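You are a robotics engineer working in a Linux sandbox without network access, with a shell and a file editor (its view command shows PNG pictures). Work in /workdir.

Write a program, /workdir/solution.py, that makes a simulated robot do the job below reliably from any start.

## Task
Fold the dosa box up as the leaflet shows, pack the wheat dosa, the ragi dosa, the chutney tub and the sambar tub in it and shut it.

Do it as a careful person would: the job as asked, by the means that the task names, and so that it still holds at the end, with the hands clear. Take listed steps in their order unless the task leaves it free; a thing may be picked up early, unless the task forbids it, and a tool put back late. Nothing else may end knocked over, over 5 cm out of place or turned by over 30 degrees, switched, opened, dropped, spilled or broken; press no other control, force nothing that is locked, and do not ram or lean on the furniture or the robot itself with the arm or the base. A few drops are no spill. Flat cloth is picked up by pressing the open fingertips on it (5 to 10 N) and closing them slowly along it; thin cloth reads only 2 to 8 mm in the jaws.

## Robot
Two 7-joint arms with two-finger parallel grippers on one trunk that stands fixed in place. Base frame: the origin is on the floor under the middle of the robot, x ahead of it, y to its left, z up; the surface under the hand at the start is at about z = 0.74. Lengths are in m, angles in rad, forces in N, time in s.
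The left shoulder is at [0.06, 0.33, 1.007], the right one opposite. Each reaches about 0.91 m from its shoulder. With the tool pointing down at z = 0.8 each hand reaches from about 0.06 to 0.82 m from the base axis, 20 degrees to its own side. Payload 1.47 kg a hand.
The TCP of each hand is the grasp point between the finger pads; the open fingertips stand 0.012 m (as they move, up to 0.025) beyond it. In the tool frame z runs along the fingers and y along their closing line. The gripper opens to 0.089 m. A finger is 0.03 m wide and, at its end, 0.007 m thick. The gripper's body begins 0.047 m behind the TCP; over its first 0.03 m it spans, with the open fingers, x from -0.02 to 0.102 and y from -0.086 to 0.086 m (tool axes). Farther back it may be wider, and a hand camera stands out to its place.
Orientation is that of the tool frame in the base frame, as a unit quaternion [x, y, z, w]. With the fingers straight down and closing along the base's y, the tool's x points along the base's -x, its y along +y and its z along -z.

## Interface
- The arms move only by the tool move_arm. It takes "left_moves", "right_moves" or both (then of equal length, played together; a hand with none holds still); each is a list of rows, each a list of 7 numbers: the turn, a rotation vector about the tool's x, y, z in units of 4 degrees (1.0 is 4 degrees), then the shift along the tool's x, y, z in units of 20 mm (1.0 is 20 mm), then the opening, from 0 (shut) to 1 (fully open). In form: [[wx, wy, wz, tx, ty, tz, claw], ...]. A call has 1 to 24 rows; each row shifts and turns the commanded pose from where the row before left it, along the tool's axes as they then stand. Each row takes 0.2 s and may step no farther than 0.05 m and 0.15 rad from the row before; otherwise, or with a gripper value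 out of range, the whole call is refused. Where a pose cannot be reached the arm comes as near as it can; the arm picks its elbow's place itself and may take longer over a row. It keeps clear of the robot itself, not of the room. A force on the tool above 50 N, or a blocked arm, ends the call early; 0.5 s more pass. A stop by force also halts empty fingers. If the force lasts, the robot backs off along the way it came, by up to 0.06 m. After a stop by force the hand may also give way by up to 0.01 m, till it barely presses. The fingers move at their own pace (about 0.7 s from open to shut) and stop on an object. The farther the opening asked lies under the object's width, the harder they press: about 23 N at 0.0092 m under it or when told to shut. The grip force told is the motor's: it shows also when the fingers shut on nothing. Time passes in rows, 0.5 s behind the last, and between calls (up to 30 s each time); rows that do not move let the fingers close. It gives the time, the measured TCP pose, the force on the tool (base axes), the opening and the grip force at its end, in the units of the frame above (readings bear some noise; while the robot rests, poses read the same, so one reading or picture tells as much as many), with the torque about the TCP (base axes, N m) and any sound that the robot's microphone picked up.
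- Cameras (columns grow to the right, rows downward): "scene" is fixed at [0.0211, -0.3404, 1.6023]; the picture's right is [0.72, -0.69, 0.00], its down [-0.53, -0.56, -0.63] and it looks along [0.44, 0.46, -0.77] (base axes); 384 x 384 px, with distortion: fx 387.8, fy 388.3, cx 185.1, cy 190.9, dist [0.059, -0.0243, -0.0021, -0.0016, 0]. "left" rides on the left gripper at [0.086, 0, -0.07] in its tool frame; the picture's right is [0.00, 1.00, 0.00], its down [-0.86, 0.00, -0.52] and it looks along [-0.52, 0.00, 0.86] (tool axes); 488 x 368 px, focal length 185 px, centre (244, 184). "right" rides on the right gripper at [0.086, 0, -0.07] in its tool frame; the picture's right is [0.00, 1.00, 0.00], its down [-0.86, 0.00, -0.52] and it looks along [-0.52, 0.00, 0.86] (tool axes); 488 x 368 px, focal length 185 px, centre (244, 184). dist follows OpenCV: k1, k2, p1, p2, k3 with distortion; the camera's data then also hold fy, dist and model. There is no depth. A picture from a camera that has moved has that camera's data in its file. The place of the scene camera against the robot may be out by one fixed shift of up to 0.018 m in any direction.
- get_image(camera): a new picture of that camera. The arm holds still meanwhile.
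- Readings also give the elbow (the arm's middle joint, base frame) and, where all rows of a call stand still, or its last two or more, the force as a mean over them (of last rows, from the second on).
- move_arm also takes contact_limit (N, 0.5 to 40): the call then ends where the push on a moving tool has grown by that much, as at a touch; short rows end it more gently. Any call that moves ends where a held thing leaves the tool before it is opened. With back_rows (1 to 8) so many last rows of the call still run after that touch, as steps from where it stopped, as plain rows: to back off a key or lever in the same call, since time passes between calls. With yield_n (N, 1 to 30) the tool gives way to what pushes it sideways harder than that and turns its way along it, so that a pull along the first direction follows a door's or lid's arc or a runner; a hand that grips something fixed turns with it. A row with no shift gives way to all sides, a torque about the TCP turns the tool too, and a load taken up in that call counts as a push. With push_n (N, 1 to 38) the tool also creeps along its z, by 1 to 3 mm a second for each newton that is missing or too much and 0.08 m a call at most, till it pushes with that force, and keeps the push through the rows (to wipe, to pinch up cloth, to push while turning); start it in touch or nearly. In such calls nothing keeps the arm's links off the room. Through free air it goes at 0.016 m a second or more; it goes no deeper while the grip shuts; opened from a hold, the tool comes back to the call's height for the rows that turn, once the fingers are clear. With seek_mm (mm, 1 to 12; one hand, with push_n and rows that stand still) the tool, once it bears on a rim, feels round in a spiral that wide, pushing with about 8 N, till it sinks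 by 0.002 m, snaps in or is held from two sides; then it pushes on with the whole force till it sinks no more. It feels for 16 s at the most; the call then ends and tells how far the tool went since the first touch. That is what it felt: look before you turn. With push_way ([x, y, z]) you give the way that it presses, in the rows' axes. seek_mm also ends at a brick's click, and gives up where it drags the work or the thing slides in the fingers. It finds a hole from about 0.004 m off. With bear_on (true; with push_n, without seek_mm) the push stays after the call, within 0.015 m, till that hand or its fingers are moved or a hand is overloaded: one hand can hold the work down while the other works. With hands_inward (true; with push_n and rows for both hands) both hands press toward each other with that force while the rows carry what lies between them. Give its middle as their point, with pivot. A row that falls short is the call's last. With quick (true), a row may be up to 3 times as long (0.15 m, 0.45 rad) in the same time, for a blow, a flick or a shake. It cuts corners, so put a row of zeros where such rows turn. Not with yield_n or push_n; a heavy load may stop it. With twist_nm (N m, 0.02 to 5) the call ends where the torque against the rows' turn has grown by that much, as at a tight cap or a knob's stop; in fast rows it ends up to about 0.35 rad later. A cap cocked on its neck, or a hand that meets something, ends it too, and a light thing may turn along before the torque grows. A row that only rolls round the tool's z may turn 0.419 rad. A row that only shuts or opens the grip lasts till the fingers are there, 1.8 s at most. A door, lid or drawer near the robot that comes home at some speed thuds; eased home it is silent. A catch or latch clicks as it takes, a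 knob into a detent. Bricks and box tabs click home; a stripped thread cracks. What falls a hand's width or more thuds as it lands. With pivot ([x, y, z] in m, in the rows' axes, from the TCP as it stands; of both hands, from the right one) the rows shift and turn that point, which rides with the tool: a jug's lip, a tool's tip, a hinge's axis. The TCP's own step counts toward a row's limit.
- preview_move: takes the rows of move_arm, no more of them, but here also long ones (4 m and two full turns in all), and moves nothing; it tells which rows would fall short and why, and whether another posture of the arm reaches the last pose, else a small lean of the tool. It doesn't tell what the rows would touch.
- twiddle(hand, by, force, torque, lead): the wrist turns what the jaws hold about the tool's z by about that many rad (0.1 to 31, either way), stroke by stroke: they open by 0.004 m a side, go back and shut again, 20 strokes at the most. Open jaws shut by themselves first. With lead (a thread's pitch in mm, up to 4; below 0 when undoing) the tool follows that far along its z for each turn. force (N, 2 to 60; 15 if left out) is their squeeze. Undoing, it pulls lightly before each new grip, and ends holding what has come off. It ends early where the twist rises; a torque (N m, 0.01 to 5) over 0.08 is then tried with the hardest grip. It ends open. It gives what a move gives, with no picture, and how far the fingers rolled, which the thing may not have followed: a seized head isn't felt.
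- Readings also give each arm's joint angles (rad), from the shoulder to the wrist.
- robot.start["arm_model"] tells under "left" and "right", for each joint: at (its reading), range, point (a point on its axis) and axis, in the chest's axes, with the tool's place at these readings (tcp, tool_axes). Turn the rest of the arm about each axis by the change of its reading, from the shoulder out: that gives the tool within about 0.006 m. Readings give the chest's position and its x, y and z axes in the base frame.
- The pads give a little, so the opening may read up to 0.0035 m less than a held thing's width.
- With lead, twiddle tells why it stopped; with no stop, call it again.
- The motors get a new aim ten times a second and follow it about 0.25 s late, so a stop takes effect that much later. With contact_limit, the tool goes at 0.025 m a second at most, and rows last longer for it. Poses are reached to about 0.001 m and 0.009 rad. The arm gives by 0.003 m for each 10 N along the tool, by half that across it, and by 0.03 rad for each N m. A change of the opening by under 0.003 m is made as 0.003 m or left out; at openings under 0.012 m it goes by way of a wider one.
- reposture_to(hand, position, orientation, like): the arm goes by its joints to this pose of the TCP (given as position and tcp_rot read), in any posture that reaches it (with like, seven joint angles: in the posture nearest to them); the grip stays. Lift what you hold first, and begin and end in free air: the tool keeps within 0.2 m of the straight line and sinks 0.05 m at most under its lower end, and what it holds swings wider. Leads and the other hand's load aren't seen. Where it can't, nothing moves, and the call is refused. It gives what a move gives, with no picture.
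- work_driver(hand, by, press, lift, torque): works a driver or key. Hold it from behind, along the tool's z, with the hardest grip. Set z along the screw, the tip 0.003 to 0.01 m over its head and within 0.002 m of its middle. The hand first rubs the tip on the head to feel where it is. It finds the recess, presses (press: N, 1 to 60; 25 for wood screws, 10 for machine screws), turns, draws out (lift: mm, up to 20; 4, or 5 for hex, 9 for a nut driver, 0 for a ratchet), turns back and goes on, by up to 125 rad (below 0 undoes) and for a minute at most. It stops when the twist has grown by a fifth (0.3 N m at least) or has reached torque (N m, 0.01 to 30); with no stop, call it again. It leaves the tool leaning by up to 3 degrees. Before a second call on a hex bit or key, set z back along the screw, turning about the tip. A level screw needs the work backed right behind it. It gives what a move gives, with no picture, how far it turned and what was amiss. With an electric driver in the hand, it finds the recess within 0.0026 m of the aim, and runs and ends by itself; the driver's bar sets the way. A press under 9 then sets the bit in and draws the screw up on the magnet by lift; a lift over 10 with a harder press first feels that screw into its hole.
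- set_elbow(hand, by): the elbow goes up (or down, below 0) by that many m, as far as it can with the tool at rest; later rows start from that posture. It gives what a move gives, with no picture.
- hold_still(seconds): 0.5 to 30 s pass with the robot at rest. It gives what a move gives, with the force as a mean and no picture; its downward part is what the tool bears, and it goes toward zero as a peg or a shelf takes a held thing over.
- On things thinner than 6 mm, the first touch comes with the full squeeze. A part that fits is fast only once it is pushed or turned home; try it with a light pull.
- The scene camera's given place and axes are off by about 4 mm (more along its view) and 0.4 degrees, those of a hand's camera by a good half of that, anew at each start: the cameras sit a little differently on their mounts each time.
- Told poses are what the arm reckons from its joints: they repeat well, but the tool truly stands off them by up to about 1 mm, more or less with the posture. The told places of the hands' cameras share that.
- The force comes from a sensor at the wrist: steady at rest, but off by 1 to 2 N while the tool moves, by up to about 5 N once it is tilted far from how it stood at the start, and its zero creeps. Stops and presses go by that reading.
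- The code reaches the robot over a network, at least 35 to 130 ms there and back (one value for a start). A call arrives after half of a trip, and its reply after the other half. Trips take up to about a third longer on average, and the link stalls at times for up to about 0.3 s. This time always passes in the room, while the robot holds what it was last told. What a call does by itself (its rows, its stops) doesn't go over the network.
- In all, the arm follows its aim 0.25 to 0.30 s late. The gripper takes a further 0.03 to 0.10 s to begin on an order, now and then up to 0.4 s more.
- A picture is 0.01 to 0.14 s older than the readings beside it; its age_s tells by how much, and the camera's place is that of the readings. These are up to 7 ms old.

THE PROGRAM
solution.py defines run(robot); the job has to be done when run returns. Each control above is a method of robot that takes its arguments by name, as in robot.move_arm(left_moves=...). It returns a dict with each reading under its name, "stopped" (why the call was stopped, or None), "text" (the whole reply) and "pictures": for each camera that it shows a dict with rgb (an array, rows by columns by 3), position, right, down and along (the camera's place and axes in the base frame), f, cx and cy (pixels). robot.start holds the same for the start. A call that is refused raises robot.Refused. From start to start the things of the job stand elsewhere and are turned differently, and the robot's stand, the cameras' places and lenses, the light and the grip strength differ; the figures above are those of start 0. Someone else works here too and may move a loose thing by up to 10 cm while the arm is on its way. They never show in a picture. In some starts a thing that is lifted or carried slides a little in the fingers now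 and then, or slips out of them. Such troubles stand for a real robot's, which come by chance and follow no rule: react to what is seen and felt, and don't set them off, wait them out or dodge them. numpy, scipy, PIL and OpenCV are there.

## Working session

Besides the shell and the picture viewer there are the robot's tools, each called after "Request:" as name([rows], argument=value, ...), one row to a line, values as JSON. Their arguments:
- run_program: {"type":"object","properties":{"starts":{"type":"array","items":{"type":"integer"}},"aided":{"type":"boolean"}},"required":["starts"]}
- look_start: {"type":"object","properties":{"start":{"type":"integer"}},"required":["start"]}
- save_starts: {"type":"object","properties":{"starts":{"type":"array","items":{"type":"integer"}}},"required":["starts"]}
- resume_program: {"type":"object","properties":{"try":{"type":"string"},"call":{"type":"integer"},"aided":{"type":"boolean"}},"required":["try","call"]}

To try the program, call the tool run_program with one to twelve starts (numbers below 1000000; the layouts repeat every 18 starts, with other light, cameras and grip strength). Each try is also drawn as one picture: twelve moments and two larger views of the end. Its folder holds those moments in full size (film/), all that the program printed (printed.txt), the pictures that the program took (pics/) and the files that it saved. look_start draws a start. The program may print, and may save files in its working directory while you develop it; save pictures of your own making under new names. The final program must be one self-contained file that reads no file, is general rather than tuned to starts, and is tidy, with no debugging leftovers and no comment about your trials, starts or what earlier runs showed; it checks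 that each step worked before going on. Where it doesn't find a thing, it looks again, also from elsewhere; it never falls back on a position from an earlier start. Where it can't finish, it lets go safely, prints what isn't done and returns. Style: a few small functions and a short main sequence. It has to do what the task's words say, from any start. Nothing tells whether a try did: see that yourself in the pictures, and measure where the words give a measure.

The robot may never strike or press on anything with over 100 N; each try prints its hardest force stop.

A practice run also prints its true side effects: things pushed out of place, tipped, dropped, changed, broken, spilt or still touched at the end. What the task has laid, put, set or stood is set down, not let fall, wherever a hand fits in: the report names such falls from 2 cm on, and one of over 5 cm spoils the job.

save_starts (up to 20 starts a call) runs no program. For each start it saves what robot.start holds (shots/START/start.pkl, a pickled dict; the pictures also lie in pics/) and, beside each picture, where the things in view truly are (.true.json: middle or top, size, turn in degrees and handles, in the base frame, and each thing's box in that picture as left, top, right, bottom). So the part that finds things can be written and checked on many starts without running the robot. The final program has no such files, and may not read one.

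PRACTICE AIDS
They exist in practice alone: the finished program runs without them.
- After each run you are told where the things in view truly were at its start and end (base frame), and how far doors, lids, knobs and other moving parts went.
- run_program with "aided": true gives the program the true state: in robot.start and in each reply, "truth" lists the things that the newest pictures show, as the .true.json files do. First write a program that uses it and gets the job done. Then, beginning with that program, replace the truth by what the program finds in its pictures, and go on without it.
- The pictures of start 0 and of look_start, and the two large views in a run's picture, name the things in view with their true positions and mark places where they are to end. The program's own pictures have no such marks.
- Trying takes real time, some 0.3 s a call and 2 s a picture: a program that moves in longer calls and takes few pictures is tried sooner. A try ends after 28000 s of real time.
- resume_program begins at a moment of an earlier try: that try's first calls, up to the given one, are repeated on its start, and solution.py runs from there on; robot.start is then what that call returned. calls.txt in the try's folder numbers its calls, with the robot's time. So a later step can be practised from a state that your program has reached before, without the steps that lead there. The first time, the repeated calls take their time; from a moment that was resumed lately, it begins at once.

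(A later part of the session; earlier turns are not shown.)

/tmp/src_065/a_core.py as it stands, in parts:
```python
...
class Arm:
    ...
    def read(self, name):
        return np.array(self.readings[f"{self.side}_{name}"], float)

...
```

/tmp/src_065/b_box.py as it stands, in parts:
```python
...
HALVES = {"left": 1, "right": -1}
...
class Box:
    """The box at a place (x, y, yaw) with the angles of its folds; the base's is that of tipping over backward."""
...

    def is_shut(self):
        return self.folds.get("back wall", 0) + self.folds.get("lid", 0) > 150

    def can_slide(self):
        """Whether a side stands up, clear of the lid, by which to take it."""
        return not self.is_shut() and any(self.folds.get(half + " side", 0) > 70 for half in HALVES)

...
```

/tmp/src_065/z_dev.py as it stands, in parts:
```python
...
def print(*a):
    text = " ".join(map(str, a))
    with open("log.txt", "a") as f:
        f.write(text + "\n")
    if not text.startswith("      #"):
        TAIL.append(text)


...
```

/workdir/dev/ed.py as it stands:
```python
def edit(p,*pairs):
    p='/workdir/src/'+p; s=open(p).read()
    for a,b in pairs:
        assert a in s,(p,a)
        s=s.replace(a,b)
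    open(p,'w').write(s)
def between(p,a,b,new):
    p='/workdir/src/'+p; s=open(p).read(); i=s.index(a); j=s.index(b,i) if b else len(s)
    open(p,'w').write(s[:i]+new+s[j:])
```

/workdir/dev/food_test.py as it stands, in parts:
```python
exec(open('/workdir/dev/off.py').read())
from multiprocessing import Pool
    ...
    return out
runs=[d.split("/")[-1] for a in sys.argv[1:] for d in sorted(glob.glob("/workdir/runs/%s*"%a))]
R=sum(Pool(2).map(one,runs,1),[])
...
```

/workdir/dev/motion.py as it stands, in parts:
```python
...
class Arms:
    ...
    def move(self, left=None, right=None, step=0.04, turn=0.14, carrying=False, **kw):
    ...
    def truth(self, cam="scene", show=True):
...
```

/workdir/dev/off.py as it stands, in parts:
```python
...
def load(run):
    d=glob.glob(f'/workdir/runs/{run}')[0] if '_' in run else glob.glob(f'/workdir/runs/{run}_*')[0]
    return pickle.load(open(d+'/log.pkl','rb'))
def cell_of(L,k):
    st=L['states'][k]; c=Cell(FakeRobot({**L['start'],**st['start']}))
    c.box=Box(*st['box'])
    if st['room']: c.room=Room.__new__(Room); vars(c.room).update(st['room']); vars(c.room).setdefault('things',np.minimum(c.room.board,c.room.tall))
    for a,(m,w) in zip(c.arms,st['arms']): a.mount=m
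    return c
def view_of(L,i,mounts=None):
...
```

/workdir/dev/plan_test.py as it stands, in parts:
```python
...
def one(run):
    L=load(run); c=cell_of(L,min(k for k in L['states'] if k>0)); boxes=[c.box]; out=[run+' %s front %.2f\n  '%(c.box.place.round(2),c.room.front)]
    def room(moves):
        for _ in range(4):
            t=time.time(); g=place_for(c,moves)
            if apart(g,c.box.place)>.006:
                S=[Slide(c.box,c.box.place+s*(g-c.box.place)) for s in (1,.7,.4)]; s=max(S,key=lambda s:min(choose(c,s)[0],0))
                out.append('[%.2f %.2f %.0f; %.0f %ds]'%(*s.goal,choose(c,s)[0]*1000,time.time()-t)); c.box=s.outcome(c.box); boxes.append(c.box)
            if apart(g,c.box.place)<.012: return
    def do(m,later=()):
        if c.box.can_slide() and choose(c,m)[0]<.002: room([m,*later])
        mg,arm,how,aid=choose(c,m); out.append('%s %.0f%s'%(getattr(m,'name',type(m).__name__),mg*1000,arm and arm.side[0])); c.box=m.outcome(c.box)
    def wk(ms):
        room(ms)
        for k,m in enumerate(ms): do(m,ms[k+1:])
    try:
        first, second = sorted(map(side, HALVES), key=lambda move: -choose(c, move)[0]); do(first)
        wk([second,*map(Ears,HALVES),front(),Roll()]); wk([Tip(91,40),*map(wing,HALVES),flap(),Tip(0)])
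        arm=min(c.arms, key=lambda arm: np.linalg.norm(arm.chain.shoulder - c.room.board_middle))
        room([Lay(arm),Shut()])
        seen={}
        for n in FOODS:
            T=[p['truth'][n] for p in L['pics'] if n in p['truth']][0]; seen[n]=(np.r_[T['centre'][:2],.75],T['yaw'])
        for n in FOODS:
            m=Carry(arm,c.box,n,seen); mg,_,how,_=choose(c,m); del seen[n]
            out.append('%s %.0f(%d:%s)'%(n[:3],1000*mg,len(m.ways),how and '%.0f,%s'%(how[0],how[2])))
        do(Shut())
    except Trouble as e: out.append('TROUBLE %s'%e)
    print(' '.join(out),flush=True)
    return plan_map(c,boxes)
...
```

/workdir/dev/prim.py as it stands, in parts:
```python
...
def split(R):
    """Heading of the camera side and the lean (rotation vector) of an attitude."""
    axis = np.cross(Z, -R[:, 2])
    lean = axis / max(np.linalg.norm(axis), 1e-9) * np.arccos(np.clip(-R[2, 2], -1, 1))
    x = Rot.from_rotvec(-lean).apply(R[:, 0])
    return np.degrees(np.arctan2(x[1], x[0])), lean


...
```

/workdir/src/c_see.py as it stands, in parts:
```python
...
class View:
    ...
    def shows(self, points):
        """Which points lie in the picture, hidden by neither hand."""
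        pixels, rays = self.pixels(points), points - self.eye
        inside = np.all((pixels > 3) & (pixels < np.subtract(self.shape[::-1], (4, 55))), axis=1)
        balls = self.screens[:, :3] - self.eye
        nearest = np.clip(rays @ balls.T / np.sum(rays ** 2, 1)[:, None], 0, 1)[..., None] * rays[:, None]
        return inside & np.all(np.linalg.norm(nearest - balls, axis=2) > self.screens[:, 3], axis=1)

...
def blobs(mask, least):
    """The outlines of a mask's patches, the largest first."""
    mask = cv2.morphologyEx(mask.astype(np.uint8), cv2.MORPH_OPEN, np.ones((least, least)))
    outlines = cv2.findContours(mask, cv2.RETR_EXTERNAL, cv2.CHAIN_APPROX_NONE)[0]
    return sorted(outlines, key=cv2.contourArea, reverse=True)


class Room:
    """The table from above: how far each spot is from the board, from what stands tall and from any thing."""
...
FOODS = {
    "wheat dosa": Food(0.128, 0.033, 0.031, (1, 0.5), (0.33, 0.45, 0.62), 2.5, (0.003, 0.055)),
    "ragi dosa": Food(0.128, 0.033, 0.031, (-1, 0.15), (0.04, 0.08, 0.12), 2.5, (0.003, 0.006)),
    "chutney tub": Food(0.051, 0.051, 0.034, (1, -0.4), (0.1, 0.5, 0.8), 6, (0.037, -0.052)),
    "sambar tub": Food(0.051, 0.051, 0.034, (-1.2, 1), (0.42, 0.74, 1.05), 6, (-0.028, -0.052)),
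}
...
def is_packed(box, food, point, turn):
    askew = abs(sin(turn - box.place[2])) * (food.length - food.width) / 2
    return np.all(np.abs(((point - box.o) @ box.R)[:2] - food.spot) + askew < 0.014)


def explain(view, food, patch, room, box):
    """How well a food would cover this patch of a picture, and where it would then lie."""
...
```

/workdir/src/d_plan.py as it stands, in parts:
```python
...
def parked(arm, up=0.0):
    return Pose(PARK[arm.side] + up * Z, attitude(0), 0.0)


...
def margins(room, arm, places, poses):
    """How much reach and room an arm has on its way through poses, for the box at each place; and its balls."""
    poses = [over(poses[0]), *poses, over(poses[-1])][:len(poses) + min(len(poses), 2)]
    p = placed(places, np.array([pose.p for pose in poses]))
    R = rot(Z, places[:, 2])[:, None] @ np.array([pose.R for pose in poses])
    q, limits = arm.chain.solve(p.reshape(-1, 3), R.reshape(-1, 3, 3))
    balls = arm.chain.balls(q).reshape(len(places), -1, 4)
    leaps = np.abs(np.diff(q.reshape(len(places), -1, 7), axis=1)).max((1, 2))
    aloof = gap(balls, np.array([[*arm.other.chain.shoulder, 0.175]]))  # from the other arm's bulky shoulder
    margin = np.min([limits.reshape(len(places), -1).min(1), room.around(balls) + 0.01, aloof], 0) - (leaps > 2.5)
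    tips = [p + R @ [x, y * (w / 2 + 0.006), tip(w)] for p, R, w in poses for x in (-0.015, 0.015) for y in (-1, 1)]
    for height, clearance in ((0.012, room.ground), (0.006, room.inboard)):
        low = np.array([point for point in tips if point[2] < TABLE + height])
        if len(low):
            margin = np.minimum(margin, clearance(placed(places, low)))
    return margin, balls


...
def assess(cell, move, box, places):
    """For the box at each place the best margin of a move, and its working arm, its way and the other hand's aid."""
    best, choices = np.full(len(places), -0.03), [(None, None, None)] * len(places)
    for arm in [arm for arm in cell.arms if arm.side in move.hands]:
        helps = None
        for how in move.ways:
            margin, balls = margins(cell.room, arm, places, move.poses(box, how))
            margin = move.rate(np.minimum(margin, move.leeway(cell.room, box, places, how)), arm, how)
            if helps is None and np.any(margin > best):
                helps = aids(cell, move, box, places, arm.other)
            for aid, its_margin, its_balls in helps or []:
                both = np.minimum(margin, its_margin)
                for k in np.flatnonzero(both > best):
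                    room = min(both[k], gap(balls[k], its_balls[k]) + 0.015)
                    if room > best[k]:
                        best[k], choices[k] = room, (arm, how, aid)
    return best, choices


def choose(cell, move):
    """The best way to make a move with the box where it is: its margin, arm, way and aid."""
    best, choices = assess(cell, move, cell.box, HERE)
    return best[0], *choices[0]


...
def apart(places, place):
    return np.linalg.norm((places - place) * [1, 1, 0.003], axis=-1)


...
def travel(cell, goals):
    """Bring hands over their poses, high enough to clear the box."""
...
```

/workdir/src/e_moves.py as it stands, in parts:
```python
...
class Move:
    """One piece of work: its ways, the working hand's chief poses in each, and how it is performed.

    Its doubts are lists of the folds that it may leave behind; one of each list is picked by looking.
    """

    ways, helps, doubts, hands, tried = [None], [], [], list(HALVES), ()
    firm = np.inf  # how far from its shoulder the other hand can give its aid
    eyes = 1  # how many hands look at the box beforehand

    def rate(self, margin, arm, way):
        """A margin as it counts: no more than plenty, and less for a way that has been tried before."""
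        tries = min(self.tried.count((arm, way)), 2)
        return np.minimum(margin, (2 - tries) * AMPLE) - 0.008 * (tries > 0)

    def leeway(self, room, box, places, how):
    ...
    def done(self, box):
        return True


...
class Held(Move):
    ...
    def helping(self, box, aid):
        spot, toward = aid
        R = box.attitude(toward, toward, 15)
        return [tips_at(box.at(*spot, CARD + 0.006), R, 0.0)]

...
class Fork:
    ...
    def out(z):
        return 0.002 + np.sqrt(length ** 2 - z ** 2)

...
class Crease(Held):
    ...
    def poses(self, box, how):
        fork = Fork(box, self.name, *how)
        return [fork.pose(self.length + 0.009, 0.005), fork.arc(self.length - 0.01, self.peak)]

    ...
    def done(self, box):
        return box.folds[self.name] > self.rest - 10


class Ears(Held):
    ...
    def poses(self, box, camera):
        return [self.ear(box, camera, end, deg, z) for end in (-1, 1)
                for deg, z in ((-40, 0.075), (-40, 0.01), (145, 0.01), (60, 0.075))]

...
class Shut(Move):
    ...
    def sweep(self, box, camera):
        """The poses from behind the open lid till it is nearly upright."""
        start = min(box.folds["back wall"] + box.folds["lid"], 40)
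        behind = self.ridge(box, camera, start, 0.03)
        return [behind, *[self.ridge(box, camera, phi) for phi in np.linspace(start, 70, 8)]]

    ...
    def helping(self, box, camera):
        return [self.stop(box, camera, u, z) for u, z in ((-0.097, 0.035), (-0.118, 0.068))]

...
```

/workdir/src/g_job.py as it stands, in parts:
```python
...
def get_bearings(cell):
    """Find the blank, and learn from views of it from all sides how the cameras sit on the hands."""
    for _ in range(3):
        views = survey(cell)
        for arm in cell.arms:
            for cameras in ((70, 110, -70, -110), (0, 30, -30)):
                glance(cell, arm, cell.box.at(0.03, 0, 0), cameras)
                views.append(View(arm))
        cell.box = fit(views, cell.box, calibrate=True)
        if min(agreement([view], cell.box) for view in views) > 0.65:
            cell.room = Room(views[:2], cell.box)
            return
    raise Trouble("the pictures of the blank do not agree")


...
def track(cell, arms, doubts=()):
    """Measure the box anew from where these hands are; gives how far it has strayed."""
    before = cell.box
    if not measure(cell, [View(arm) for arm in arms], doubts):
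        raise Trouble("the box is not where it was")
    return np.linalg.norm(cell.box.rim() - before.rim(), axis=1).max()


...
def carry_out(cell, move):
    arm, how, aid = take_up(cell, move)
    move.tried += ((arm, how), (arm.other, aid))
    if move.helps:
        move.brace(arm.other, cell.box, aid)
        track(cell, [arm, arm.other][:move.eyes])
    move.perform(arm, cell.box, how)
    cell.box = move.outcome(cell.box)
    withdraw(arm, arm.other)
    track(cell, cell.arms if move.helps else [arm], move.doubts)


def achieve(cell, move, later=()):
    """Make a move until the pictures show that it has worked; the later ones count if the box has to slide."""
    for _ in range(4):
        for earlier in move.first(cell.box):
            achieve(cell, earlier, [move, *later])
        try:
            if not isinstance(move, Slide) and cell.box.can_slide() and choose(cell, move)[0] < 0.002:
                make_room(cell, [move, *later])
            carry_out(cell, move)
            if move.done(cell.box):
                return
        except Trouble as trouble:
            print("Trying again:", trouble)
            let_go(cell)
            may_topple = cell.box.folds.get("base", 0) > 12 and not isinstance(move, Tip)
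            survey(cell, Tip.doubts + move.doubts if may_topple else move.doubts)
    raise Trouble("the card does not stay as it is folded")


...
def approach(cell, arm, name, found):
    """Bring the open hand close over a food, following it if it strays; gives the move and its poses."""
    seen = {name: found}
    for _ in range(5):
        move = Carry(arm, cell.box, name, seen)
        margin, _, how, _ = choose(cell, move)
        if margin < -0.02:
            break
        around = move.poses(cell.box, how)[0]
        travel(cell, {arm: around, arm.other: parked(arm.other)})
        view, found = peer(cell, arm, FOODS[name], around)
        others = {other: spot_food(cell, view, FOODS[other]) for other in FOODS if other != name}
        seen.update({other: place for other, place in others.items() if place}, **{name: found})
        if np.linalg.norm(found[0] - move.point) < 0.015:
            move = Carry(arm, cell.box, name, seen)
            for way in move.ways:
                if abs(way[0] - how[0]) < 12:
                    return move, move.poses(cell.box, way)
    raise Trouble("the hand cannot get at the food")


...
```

View /tmp/m.png

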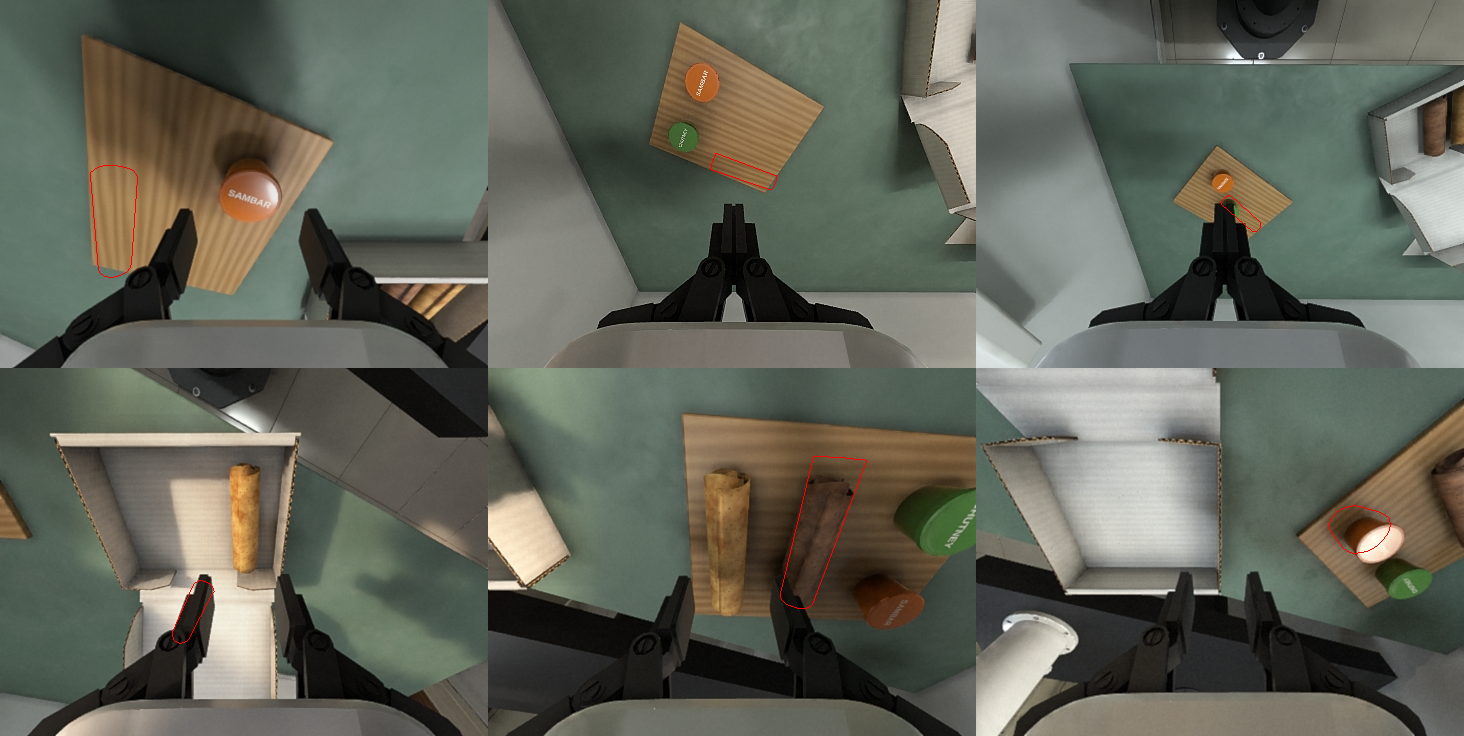

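```bash
cd /workdir && cat > dev/food2.py <<'E'
exec(open('/workdir/dev/off.py').read())
from multiprocessing import Pool
def cands(view,food,room,box):
    colour = cv2.blur((food.colour[0] * view.tint + food.colour[1] * view.warmth) * (view.light > 22), (5, 5))
    faint, core, strong = food.levels; found=[]
    for level in np.linspace(faint, strong, 10):
        for patch in blobs(colour > level, 4)[:8]:
            hull = cv2.convexHull(patch); m=cv2.fillConvexPoly(np.zeros(view.shape, np.uint8), hull, 1)
            whole = np.all((hull > 0) & (hull < np.subtract(view.shape[::-1], 1)))
            if np.mean(colour[m > 0] > core) > 0.03:
                overlap, *place = explain(view, food, hull.astype(np.float32), room, box)
                if overlap > 0.7:
                    ring=(cv2.dilate(m,np.ones((11,11)))>0)&(m==0)
                    found.append((overlap,level,whole,view.shows(place[0][None]+food.height/2*Z)[0],np.median(colour[m>0]),np.percentile(colour[ring],75),np.median(colour[ring]),np.percentile(colour[m>0],85),place[0]))
    return found
def one(run):
    L=load(run); out=[]
    if 3 not in L['states']: return out
    c=cell_of(L,3); done=set(); last={}
    for k,e in enumerate(L['log']):
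        if e['tag']!='food' or e['pics'][0] in done: continue
        i=e['pics'][0]; done.add(i); v=view_of(L,i,e['mounts']); box=Box(*e['prior'])
        for n,f in FOODS.items():
            t=v.truth.get(n); C=cands(v,f,c.room,box)
            out.append((run,i,n,[(*r[:-1],np.linalg.norm(r[-1][:2]-t['centre'][:2]) if t else 9) for r in C]))
    return out
runs=[d.split("/")[-1] for a in sys.argv[1:] for d in sorted(glob.glob("/workdir/runs/%s*"%a))]
pickle.dump(sum(Pool(2).map(one,runs,1),[]),open('/tmp/food.pkl','wb'))
E
OMP_NUM_THREADS=1 python dev/food2.py 069 067 065 061 059
cat > /tmp/a.py <<'E'
import pickle,numpy as np
np.set_printoptions(suppress=True,linewidth=160,precision=2)
R=pickle.load(open('/tmp/food.pkl','rb'))
for n in ('wheat dosa','ragi dosa','chutney tub','sambar tub'):
    T=[np.array(r[3],float) for r in R if r[2]==n and r[3]]
    true=[a[(a[:,-1]<.012)&(a[:,2]>0)] for a in T]; true=[a for a in true if len(a)]
    print(n,len(true),'hidden',sum(not a[:,3].any() for a in true),'levels',np.bincount([len(a) for a in true]))
    for name,f in (('med-ringmed',lambda a:a[:,4]-a[:,6]),('p85-ringmed',lambda a:a[:,7]-a[:,6]),('p85-ring75',lambda a:a[:,7]-a[:,5]),('p85',lambda a:a[:,7])):
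        print('   ',name,np.sort([f(a).max() for a in true])[:8],'false',np.sort(np.concatenate([f(a[a[:,-1]>.05]) for a in T]))[::-1][:12])
    for r in R:
        if r[2]==n:
            for c in r[3]:
                if c[-1]>.05 and c[2]: print('      F',r[0],r[1],np.array(c,float))
E
python /tmp/a.py
```

```text
wheat dosa 729 hidden 0 levels [  0   0   0   6  16  31 100 243 228  69  36]
    med-ringmed [0.17 0.19 0.2  0.2  0.2  0.2  0.2  0.2 ] false [0.54 0.53 0.53 0.53 0.52 0.52 0.25 0.25 0.25 0.25 0.25 0.25]
    p85-ringmed [0.22 0.23 0.24 0.24 0.24 0.25 0.25 0.25] false [0.79 0.79 0.79 0.78 0.78 0.78 0.64 0.42 0.41 0.35 0.31 0.31]
    p85-ring75 [0.17 0.18 0.2  0.2  0.2  0.2  0.2  0.2 ] false [0.76 0.76 0.76 0.75 0.75 0.75 0.62 0.4  0.38 0.32 0.27 0.27]
    p85 [0.56 0.56 0.56 0.56 0.56 0.56 0.56 0.57] false [1.17 1.17 1.17 1.17 1.17 1.16 0.95 0.76 0.62 0.61 0.5  0.5 ]
      F 069_start258 84 [0.74 0.46 1.   1.   0.48 0.46 0.44 0.5  0.42]
      F 069_start264 80 [0.75 0.46 1.   1.   0.47 0.47 0.45 0.49 0.28]
      F 069_start264 85 [0.71 0.46 1.   1.   0.46 0.47 0.46 0.48 0.3 ]
      F 067_start246 73 [0.76 0.43 1.   1.   0.44 0.42 0.41 0.46 0.28]
      F 067_start266 69 [0.7  0.33 1.   1.   0.39 0.28 0.16 0.45 0.05]
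      F 067_start266 70 [0.74 0.33 1.   1.   0.39 0.25 0.14 0.46 0.05]
      F 067_start266 74 [0.71 0.33 1.   1.   0.38 0.25 0.13 0.45 0.05]
      F 065_start238 71 [0.83 0.43 1.   1.   0.44 0.43 0.39 0.45 0.47]
      F 065_start240 77 [0.81 0.46 1.   0.   0.48 0.44 0.41 0.76 0.5 ]
      F 061_start226 78 [0.73 0.33 1.   0.   0.42 0.22 0.2  0.62 0.41]
      F 061_start226 79 [0.72 0.33 1.   0.   0.41 0.22 0.2  0.61 0.41]
      F 061_start235 83 [0.7  0.43 1.   1.   0.44 0.41 0.38 0.48 0.43]
      F 059_start210 69 [0.74 0.46 1.   1.   0.47 0.45 0.44 0.48 0.29]
ragi dosa 746 hidden 1 levels [  0   3   0   4   8  17  25  61 112 142 374]
    med-ringmed [0.07 0.07 0.07 0.08 0.08 0.08 0.08 0.08] false [0.05 0.05 0.05 0.05 0.05 0.05 0.05 0.05 0.05 0.05 0.04 0.03]
    p85-ringmed [0.1  0.1  0.1  0.11 0.11 0.11 0.11 0.11] false [0.15 0.08 0.07 0.07 0.07 0.07 0.07 0.07 0.07 0.07 0.07 0.06]
    p85-ring75 [0.07 0.09 0.09 0.09 0.09 0.1  0.1  0.1 ] false [0.13 0.07 0.07 0.06 0.06 0.06 0.06 0.06 0.06 0.05 0.05 0.04]
    p85 [0.13 0.13 0.13 0.13 0.13 0.13 0.13 0.13] false [0.16 0.1  0.1  0.1  0.09 0.09 0.09 0.09 0.08 0.08 0.08 0.08]
      F 069_start246 64 [0.8  0.04 1.   0.   0.06 0.03 0.01 0.08 0.39]
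      F 069_start246 64 [0.75 0.05 1.   0.   0.06 0.03 0.01 0.08 0.39]
      F 069_start246 65 [0.78 0.04 1.   0.   0.06 0.03 0.01 0.08 0.39]
      F 069_start246 65 [0.74 0.05 1.   0.   0.06 0.03 0.01 0.08 0.39]
      F 069_start246 79 [0.76 0.05 1.   0.   0.05 0.04 0.03 0.07 0.19]
      F 069_start246 86 [0.77 0.05 1.   0.   0.08 0.04 0.02 0.1  0.2 ]
      F 069_start246 91 [0.75 0.05 1.   0.   0.05 0.04 0.03 0.07 0.24]
      F 067_start246 72 [0.72 0.05 1.   0.   0.06 0.04 0.04 0.07 0.16]
      F 067_start246 78 [0.72 0.04 1.   0.   0.06 0.03 0.02 0.09 0.2 ]
      F 067_start246 78 [0.79 0.05 1.   0.   0.07 0.03 0.02 0.1  0.2 ]
      F 067_start246 79 [0.79 0.04 1.   0.   0.07 0.03 0.02 0.09 0.2 ]
      F 067_start246 79 [0.82 0.05 1.   0.   0.07 0.03 0.02 0.09 0.2 ]
      F 067_start246 79 [0.7  0.06 1.   0.   0.08 0.04 0.02 0.1  0.2 ]
      F 065_start235 93 [0.75 0.04 1.   0.   0.04 0.03 0.01 0.07 0.18]
      F 065_start236 85 [0.7  0.07 1.   0.   0.07 0.05 0.04 0.09 0.54]
      F 065_start241 68 [0.71 0.04 1.   0.   0.05 0.04 0.03 0.07 0.4 ]
      F 061_start232 67 [0.78 0.04 1.   0.   0.05 0.03 0.01 0.16 0.52]
      F 059_start199 70 [0.8  0.06 1.   0.   0.06 0.05 0.04 0.08 0.77]
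chutney tub 734 hidden 8 levels [  0   1   7  25  42  73  81  75 108 187 135]
    med-ringmed [0.29 0.29 0.29 0.3  0.31 0.32 0.32 0.33] false []
    p85-ringmed [0.5  0.5  0.5  0.5  0.53 0.53 0.56 0.56] false []
    p85-ring75 [0.42 0.43 0.46 0.48 0.48 0.48 0.48 0.51] false []
    p85 [0.47 0.47 0.47 0.47 0.49 0.5  0.53 0.53] false []
sambar tub 717 hidden 13 levels [  0  11  16  21  19  51 108  90 173 169  59]
    med-ringmed [-0.09  0.02  0.03  0.04  0.11  0.13  0.13  0.15] false []
    p85-ringmed [0.17 0.21 0.21 0.24 0.29 0.3  0.32 0.33] false []
    p85-ring75 [0.15 0.19 0.2  0.22 0.26 0.27 0.28 0.29] false []
    p85 [0.55 0.57 0.58 0.6  0.68 0.68 0.71 0.72] false []
```

```bash
cd /workdir && python - <<'E'
exec(open('/workdir/dev/ed.py').read())
edit('c_see.py',("""(1, 0.5), (0.33, 0.45, 0.62)""","""(1, 0.5), (0.33, 0.53, 0.62)"""),
("""            whole = np.all((hull > 0) & (hull < np.subtract(view.shape[::-1], 1)))
            if whole and np.mean(colour[cv2.fillConvexPoly(np.zeros(view.shape, np.uint8), hull, 1) > 0] > core) > 0.03:
                overlap, *place = explain(view, food, hull.astype(np.float32), room, box)
                if overlap > 0.7:
                    found.append((overlap - np.interp(level, (faint, core), (0.12, 0)), place))
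""","""            inside = cv2.fillConvexPoly(np.zeros(view.shape, np.uint8), hull, 1) > 0
            whole = np.all((hull > 0) & (hull < np.subtract(view.shape[::-1], 1)))
            if whole and np.mean(colour[inside] > core) > 0.03 and np.mean(view.light[inside]) > 0:
                overlap, *place = explain(view, food, hull.astype(np.float32), room, box)
                if overlap > 0.7:
                    found.append((overlap - np.interp(level, (faint, core), (0.12, 0)), place))
"""))
E
cat > /tmp/a.py <<'E'
exec(open('/workdir/dev/off.py').read())
R=pickle.load(open('/tmp/food.pkl','rb'))
Ls={}
for r in R:
    a=np.array(r[3],float)
    if len(a) and (a[:,-1]<.012).any():
        a=a[(a[:,-1]<.012)&(a[:,2]>0)]
        if len(a) and not a[:,3].any():
            L=Ls.setdefault(r[0],None) or load(r[0]); Ls[r[0]]=L
            q=[e['name'] for e in L['log'] if e['tag']=='food' and e['pics'][0]==r[1]]
            print(r[:3],'asked' if q[0]==r[2] else '-',q,np.round(L['pics'][r[1]]['readings']['right_position'],2),round(L['pics'][r[1]]['readings']['right_grip_width'],3))
E
python /tmp/a.py
```

```text
('069_start250', 62, 'sambar tub') - ['wheat dosa'] [0.45 0.22 0.9 ] 0.042
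('069_start250', 63, 'sambar tub') - ['ragi dosa'] [0.45 0.22 0.9 ] 0.042
('069_start255', 69, 'sambar tub') - ['wheat dosa', 'ragi dosa', 'chutney tub', 'sambar tub'] [0.36 0.02 0.93] 0.052
('067_start244', 69, 'chutney tub') - ['ragi dosa'] [0.42 0.2  0.9 ] 0.042
('067_start244', 70, 'chutney tub') asked ['chutney tub'] [0.42 0.2  0.9 ] 0.042
('067_start244', 71, 'sambar tub') - ['chutney tub', 'wheat dosa', 'ragi dosa', 'sambar tub'] [ 0.44 -0.23  0.83] 0.07
('067_start248', 65, 'ragi dosa') - ['wheat dosa'] [0.45 0.15 0.9 ] 0.042
('067_start248', 76, 'sambar tub') - ['chutney tub'] [0.41 0.05 0.9 ] 0.057
('067_start248', 77, 'sambar tub') asked ['sambar tub'] [0.41 0.05 0.9 ] 0.057
('065_start237', 73, 'sambar tub') - ['chutney tub'] [ 0.37 -0.09  0.83] 0.07
('065_start240', 82, 'chutney tub') asked ['chutney tub'] [ 0.37 -0.2   1.08] 0.0
('061_start181', 88, 'chutney tub') - ['sambar tub'] [ 0.59 -0.17  0.83] 0.07
('061_start222', 69, 'chutney tub') - ['ragi dosa'] [ 0.37 -0.2   1.08] 0.0
('061_start226', 73, 'chutney tub') - ['ragi dosa'] [0.41 0.2  0.9 ] 0.042
('061_start226', 74, 'chutney tub') asked ['chutney tub'] [0.41 0.2  0.9 ] 0.042
('061_start226', 75, 'sambar tub') - ['chutney tub'] [ 0.44 -0.23  0.83] 0.07
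('061_start232', 62, 'sambar tub') - ['wheat dosa'] [0.45 0.22 0.9 ] 0.042
('061_start232', 63, 'sambar tub') - ['ragi dosa'] [0.45 0.22 0.9 ] 0.042
('059_start191', 71, 'sambar tub') - ['chutney tub'] [ 0.4  -0.12  0.83] 0.07
('059_start192', 71, 'sambar tub') - ['chutney tub'] [ 0.53 -0.19  0.83] 0.07
('059_start194', 77, 'sambar tub') - ['chutney tub'] [0.4  0.06 0.9 ] 0.057
('059_start199', 85, 'chutney tub') - ['sambar tub'] [ 0.59 -0.17  0.83] 0.07
```

```bash
cd /workdir && python - <<'E'
exec(open('/workdir/dev/ed.py').read())
edit('c_see.py',(""" and np.mean(view.light[inside]) > 0:""",":"))
E
sed -i 's/np.percentile(colour\[m>0\],85)/np.percentile(colour[m>0],97)/; s/np.percentile(colour\[ring\],75)/np.median(view.light[m>0])/' dev/food2.py; OMP_NUM_THREADS=1 python dev/food2.py 069 067 065 061 059 056
cat > /tmp/a.py <<'E'
import pickle,numpy as np
np.set_printoptions(suppress=True,linewidth=160,precision=3)
R=pickle.load(open('/tmp/food.pkl','rb'))
for n in ('wheat dosa','ragi dosa'):
    T=[np.array(r[3],float) for r in R if r[2]==n and r[3]]
    true=[a[(a[:,-1]<.012)&(a[:,2]>0)] for a in T]; true=[a for a in true if len(a)]
    print(n,len(true),'hidden',sum(not a[:,3].any() for a in true),'levels',np.bincount([len(a) for a in true]))
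    for name,f in (('p97',lambda a:a[:,7]),('light',lambda a:a[:,5])):
        print('   ',name,np.sort([f(a).max() for a in true])[:8],'false',np.sort(np.concatenate([f(a[(a[:,-1]>.06)&(a[:,2]>0)]) for a in T]))[::-1][:16])
    for r in R:
        if r[2]==n and n[0]=='w':
            for c in r[3]:
                if c[-1]>.05 and c[2]: print('      F',r[0],r[1],np.array(c,float))
E
python /tmp/a.py
```

```text
wheat dosa 859 hidden 0 levels [  0   0   1   9  18  37 117 286 261  88  42]
    p97 [0.576 0.589 0.59  0.59  0.591 0.591 0.591 0.592] false [1.026 0.949 0.934]
    light [67.038 72.135 72.343 73.842 75.137 76.472 78.415 79.278] false [134.139 131.884 117.062]
      F 065_start240 77 [  0.807   0.459   1.      0.      0.478 117.062   0.415   1.026   0.504]
      F 061_start226 78 [  0.73    0.33    1.      0.      0.417 134.139   0.201   0.949   0.414]
      F 061_start226 79 [  0.72    0.33    1.      0.      0.415 131.884   0.199   0.934   0.413]
ragi dosa 882 hidden 1 levels [  0   4   1   4   9  17  26  71 135 178 437]
    p97 [0.141 0.141 0.143 0.143 0.144 0.144 0.145 0.145] false [0.2   0.116 0.113 0.112 0.111 0.109 0.107 0.106 0.105 0.103 0.103 0.101 0.1   0.1   0.091 0.09 ]
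    light [44.949 50.865 56.535 57.537 57.817 59.099 59.174 60.121] false [48.965 41.462 40.579 38.536 38.445 37.714 35.74  35.263 35.028 34.717 34.674 34.606 34.51  33.911 31.982 29.655]
```

```bash
cd /workdir && python - <<'E'
exec(open('/workdir/dev/ed.py').read())
edit('c_see.py',("(0.04, 0.08, 0.12)","(0.04, 0.115, 0.12)"),
("""                    found.append((overlap - np.interp(level, (faint, core), (0.12, 0)), place))
""","""                    doubt = np.interp(level, (faint, core), (0.12, 0))
                    found.append((overlap - doubt, place))
"""))
E
OMP_NUM_THREADS=1 timeout 570 python dev/food_test.py 069 067 065 061 059 056
```

```text
wheat dosa visible 762 found 762 ok 762 mean [-0.2 -0.2 -0. ] sd [1.8 1.9 0.5] max [7.6 8.3 4.6]
   missed []
   wrong [('start240', 77, False, [2.0, 504.0, 12.0])]
ragi dosa visible 767 found 767 ok 767 mean [0.  0.1 0.2] sd [2.1 1.9 0.7] max [6.5 5.3 4.2]
   missed []
   wrong [('start246', 61, False, [-16.0, 3.0, 3.0]), ('start246', 61, False, [-16.0, 3.0, 3.0]), ('start246', 61, False, [-16.0, 3.0, 3.0]), ('start246', 61, False, [-16.0, 3.0, 3.0]), ('start255', 60, False, [-17.0, -0.0, 2.0]), ('start255', 60, False, [-17.0, -0.0, 2.0]), ('start255', 60, False, [-17.0, -0.0, 2.0]), ('start255', 60, False, [-17.0, -0.0, 2.0]), ('start258', 66, False, [-12.0, 1.0, 0.0]), ('start258', 66, False, [-12.0, 1.0, 0.0])]
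chutney tub visible 875 found 872 ok 870 mean [0.  0.2 0. ] sd [3.  2.5 0. ] max [9.4 7.5 0. ]
   missed [('start244', 58), ('start226', 60), ('start10', 58)]
   wrong [('start289', 81, False, [-13.0, -5.0, 0.0]), ('start289', 82, False, [-13.0, -5.0, 0.0]), ('start181', 75, True, [3.0, 13.0, 0.0]), ('start235', 83, True, [5.0, 12.0, 0.0]), ('start199', 65, False, [-22.0, -6.0, 0.0]), ('start5', 60, False, [-15.0, 15.0, 0.0])]
sambar tub visible 769 found 764 ok 762 mean [-0.3 -0.3  0. ] sd [2.1 2.  0. ] max [ 8.  10.5  0. ]
   missed [('start259', 63), ('start264', 58), ('start246', 62), ('start241', 58), ('start192', 58)]
   wrong [('start236', 59, False, [26.0, 5.0, 0.0]), ('start181', 75, False, [8.0, 9.0, 0.0]), ('start181', 81, False, [14.0, 2.0, 0.0]), ('start181', 91, True, [-13.0, 3.0, 0.0]), ('start187', 58, True, [-5.0, 12.0, 0.0]), ('start199', 65, False, [7.0, 28.0, 0.0]), ('start15', 77, False, [-18.0, 8.0, 0.0]), ('start16', 67, False, [-11.0, -9.0, 0.0]), ('start16', 68, False, [-12.0, -10.0, 0.0])]
```

```bash
cd /workdir && python - <<'E'
exec(open('/workdir/dev/ed.py').read())
edit('c_see.py',("""                    doubt = np.interp(level, (faint, core), (0.12, 0))
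                    found.append((overlap - doubt, place))
""","""                    doubt = np.interp(level, (faint, core), (0.12, 0))
                    found.append((overlap - doubt + 0.2 * is_packed(box, food, *place), place))
"""))
edit('b_box.py',("""    def is_shut(self):
        return self.folds.get("back wall", 0) + self.folds.get("lid", 0) > 150
""","""    def lid_angle(self):
        return self.folds.get("back wall", 0) + self.folds.get("lid", 0)

    def is_shut(self):
        return self.lid_angle() > 150
"""),("return not self.is_shut() and any(","return self.lid_angle() < 70 and any("))
edit('d_plan.py',("y * (w / 2 + 0.006)","y * (w / 2 + 0.012)"),
("""                        best[k], choices[k] = room, (arm, how, aid)
    return best, choices
""","""                        best[k], choices[k] = room, (arm, how, aid)
    failures = sum(apart(box.place + places, attempt[-1]) < 0.025 for attempt in move.tried)
    return np.where(failures > 1, np.minimum(best, 0), best), choices
"""))
edit('e_moves.py',("""        tries = min(self.tried.count((arm, way)), 2)
""","""        tries = min(sum((arm, way) in attempt[:2] for attempt in self.tried), 2)
"""),
("""    ways, helps, doubts, hands, tried = [None], [], [], list(HALVES), ()
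""","""    ways, helps, doubts, hands = [None], [], [], list(HALVES)
    tried = ()  # for each attempt so far: the arm with its way, the other with its aid, and the box's place
"""),
("""start = min(box.folds["back wall"] + box.folds["lid"], 40)""","start = min(box.lid_angle(), 40)"))
edit('g_job.py',("""    for _ in range(3):
        margin, arm, how, aid = choose(cell, move)
        if margin < -0.01:
            break
        other = move.helping(cell.box, aid)[0] if move.helps else parked(arm.other)
        travel(cell, {arm: move.poses(cell.box, how)[0], arm.other: other})
        if track(cell, [arm, arm.other][:move.eyes]) < 0.015:
            return arm, how, aid
""","""    for _ in range(3):
        margin, arm, how, aid = choose(cell, move)
        if margin < -0.01:
            break
        move.tried += (((arm, how), (arm.other, aid), cell.box.place),)
        other = move.helping(cell.box, aid)[0] if move.helps else parked(arm.other)
        travel(cell, {arm: move.poses(cell.box, how)[0], arm.other: other})
        if track(cell, [arm, arm.other][:move.eyes]) < 0.015:
            return arm, how, aid
        move.tried = move.tried[:-1]
"""),("""    move.tried += ((arm, how), (arm.other, aid))
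""",""),
("""    for _ in range(4):
        for earlier in move.first""","""    for _ in range(5):
        for earlier in move.first"""))
s=open('/workdir/dev/plan_test.py').read()
s=s.replace("boxes=[c.box];","boxes=[c.box]; newroom(L,c);").replace("def one(run):","""def newroom(L,c):
    room=None
    for k,e in [(k,e) for k,e in enumerate(L['log']) if e['tag'] in ('survey','bearings')][:3]:
        m=e['mounts'] if k else L['log'][1]['mounts']
        room=Room([view_of(L,i,m) for i in (e['pics'][:2])],Box(*e['post']),room)
    c.room=room
def one(run):""").replace("'%s %.0f(%d:%s)'%(n[:3],1000*mg,len(m.ways),how and '%.0f,%s'%(how[0],how[2]))","'%s %.0f'%(n[:3],1000*mg)")
open('/workdir/dev/plan_test.py','w').write(s)
E
./build.py; OMP_NUM_THREADS=1 timeout 570 python dev/plan_test.py 061_start234 065_start271 065_start235 065_start253 065_start236 065_start237 065_start238 065_start239 067_start246 065_start241 065_start242 065_start243 067_start244 067_start245 069_start258 067_start247 067_start248 067_start249 067_start250 069_start269
```

```text
061_start234 [  0.45   0.21 -15.17] front 0.22
   left side 30l [0.51 0.20 -27; 30 9s] right side 18r Ears 15l Ears 23r front wall 15l Roll 19l [0.43 0.36 -60; 28 5s] Tip 20l left wing 22l right wing 23r flap 20r Tip 21l [0.36 0.16 18; 28 2s] whe 30 rag 30 chu 30 sam 29 Shut 16l
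065_start271 [ 0.57  0.18 98.16] front 0.42
   right side 10l [0.50 0.02 20; 30 7s] left side 14l Ears 18l Ears 10r [0.65 0.08 32; 30 2s] front wall 19r Roll 19r [0.49 -0.01 23; 30 1s] Tip 16l left wing 8l [0.50 0.21 -34; 30 2s] right wing 21r [0.50 0.26 -61; 30 1s] flap 18r Tip 30l [0.50 0.14 -13; 30 2s] whe -0 rag 30 chu 30 sam 30 [0.50 0.18 -58; 30 1s] Shut 28r
065_start235 [ 0.57  0.18 97.91] front 0.42
   right side 10l [0.50 0.02 20; 30 8s] left side 14l Ears 17l Ears 11r [0.65 0.08 32; 30 2s] front wall 18r Roll 19r [0.49 -0.01 23; 30 1s] Tip 15l left wing 9l [0.59 0.08 110; 30 2s] right wing 8l flap 12l Tip 30r [0.56 0.06 107; 30 1s] whe 28 rag 30 chu 0 sam 22 Shut 30l
065_start253 [ 0.57  0.18 98.03] front 0.42
   right side 10l [0.50 0.00 20; 30 7s] left side 14l Ears 19l [0.50 0.05 8; 30 8s] Ears 15r [0.54 0.11 71; 30 3s] front wall 17r Roll 24r [0.49 -0.01 26; 30 4s] Tip 28l left wing 9l [0.50 0.20 -34; 30 2s] right wing 17r [0.50 0.27 -61; 30 2s] flap 19r Tip 30l [0.50 0.14 -10; 30 2s] whe 1 rag 30 chu 30 sam 30 [0.50 0.17 -58; 30 0s] Shut 30r
065_start236 [  0.45   0.2  -32.81] front 0.27
   left side 30l [0.49 0.20 -39; 30 12s] right side 30r Ears 16l Ears 18r front wall 16l Roll 19l [0.46 0.29 -69; 30 4s] Tip 30l left wing 19l right wing 16r flap 15r Tip 30l [0.36 0.19 21; 30 3s] whe 25 rag 30 chu 30 sam 30 Shut 16l
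065_start237 [ 0.47  0.21 -0.75] front 0.22
   left side 30l [0.51 0.21 -28; 30 13s] right side 27r Ears 17l Ears 17r front wall 17l Roll 19l [0.47 0.33 -64; 29 5s] Tip 30l left wing 21l right wing 16r flap 22r Tip 30l [0.37 0.18 20; 29 3s] whe 25 rag 29 chu 30 sam 30 Shut 15l
065_start238 [  0.55   0.22 -13.27] front 0.28
   left side 30l [0.52 0.20 -28; 30 9s] right side 19r Ears 18l Ears 19r front wall 16l Roll 19l [0.46 0.33 -61; 30 5s] Tip 29l left wing 24l right wing 16r flap 17r Tip 30l [0.37 0.19 23; 28 3s] whe 26 rag 30 chu 24 sam 30 Shut 17l
065_start239 [0.54 0.16 5.69] front 0.28
   left side 30l [0.52 0.19 -27; 30 11s] right side 19r Ears 17l Ears 18r front wall 16l Roll 19l [0.45 0.33 -60; 30 5s] Tip 30l left wing 24l right wing 16r flap 18r Tip 30l [0.38 0.20 24; 28 3s] whe 30 rag 30 chu 28 sam 27 Shut 15l
067_start246 [ 0.47  0.2  -2.68] front 0.27
   left side 30l [0.50 0.21 -30; 30 11s] right side 19r Ears 16l Ears 24r front wall 16l Roll 19l [0.47 0.36 -66; 30 4s] Tip 30l left wing 16l right wing 30r flap 17r Tip 30l [0.36 0.17 18; 29 2s] whe 30 rag 30 chu 30 sam 30 Shut 15l
065_start241 [  0.49   0.21 -31.62] front 0.32
   left side 30l [0.55 0.20 -35; 30 11s] right side 25r Ears 18l Ears 14r front wall 17l Roll 19l [0.40 0.41 -62; 30 4s] Tip 30l left wing 14l right wing 19r flap 12r Tip 30l [0.40 0.21 -26; 30 2s] whe 2 rag 30 chu 30 sam 30 [0.40 0.26 -47; 30 0s] Shut 15r
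065_start242 [ 0.39  0.2  -7.24] front 0.22
   left side 27l [0.50 0.20 -31; 30 15s] right side 29r Ears 16l Ears 26r front wall 15l Roll 19l [0.46 0.32 -61; 28 4s] Tip 22l left wing 26l right wing 15r flap 30r Tip 23l [0.37 0.20 23; 28 2s] whe 28 rag 30 chu 29 sam 30 Shut 15l
065_start243 [ 0.43  0.2  -2.05] front 0.27
   left side 30l [0.51 0.21 -29; 30 12s] right side 19r Ears 17l Ears 21r front wall 16l Roll 19l [0.42 0.39 -62; 30 4s] Tip 30l left wing 17l right wing 30r flap 15r Tip 30l [0.36 0.16 16; 25 2s] whe 30 rag 30 chu 30 sam 30 Shut 15l
067_start244 [  0.43   0.11 -11.62] front 0.28
   left side 30l [0.51 0.11 -30; 30 19s] right side 30r Ears 16l Ears 30r front wall 17l Roll 24l [0.43 0.23 -66; 30 4s] Tip 15l left wing 17l right wing 15r flap 17r Tip 11l [0.53 0.10 -150; 29 2s] whe 30 rag 30 chu 30 sam 19 Shut 16r
067_start245 [0.49 0.18 1.52] front 0.27
   left side 30l [0.51 0.21 -28; 30 8s] right side 17r Ears 17l Ears 19r front wall 17l Roll 19l [0.46 0.36 -64; 28 4s] Tip 30l left wing 18l right wing 21r flap 20r Tip 30l [0.37 0.18 20; 28 2s] whe 30 rag 30 chu 30 sam 30 Shut 16l
069_start258 [  0.51   0.19 -28.14] front 0.28
   left side 30l [0.51 0.23 -31; 30 8s] right side 30r Ears 16l Ears 17r front wall 16l Roll 19l [0.36 0.15 8; 30 5s] Tip 30l left wing 30l right wing 12r flap 12l Tip 30l [0.36 0.15 17; 30 1s] whe 30 rag 30 chu 30 sam 30 Shut 19l
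067_start247 [  0.46   0.16 -12.52] front 0.27
   left side 30l [0.52 0.17 -25; 30 9s] right side 19r Ears 15l Ears 23r front wall 17l Roll 19l [0.45 0.34 -61; 28 4s] Tip 30l left wing 23l right wing 18r flap 15r Tip 26l [0.38 0.19 23; 28 2s] whe 30 rag 30 chu 30 sam 25 Shut 16l
067_start248 [0.44 0.01 4.53] front 0.22
   left side 30l [0.49 0.02 -31; 30 17s] right side 16r Ears 16l Ears 29r front wall 19l Roll 24l [0.35 0.00 17; 30 5s] Tip 30l left wing 21l right wing 30r flap 15l Tip 30l [0.33 0.04 14; 30 1s] whe 21 rag 21 chu 23 sam 30 Shut 16l
067_start249 [ 0.49  0.16 -9.57] front 0.22
   left side 30l [0.49 0.16 -34; 30 11s] right side 25r Ears 16l Ears 30r front wall 16l Roll 19l [0.48 0.32 -64; 29 4s] Tip 30l left wing 17l right wing 19r flap 26r Tip 30l [0.35 0.16 17; 29 2s] whe 30 rag 30 chu 25 sam 29 Shut 18l
069_start269 [  0.52   0.2  -27.75] front 0.27
   left side 30l [0.50 0.21 -31; 30 10s] right side 15r Ears 17l Ears 26r front wall 17l Roll 19l [0.47 0.33 -64; 30 5s] Tip 30l left wing 21l right wing 19r flap 26r Tip 30l [0.37 0.18 20; 28 3s] whe 28 rag 30 chu 30 sam 30 Shut 16l
067_start250 [  0.44   0.14 -16.3 ] front 0.27
   left side 30l [0.50 0.14 -31; 30 17s] right side 23r Ears 16l Ears 30r front wall 16l Roll 19l [0.42 0.24 -64; 30 5s] Tip 29l left wing 17l right wing 16r flap 30r Tip 30l [0.40 0.19 -43; 30 2s] whe 19 rag 30 chu 30 sam 30 Shut 17r
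```

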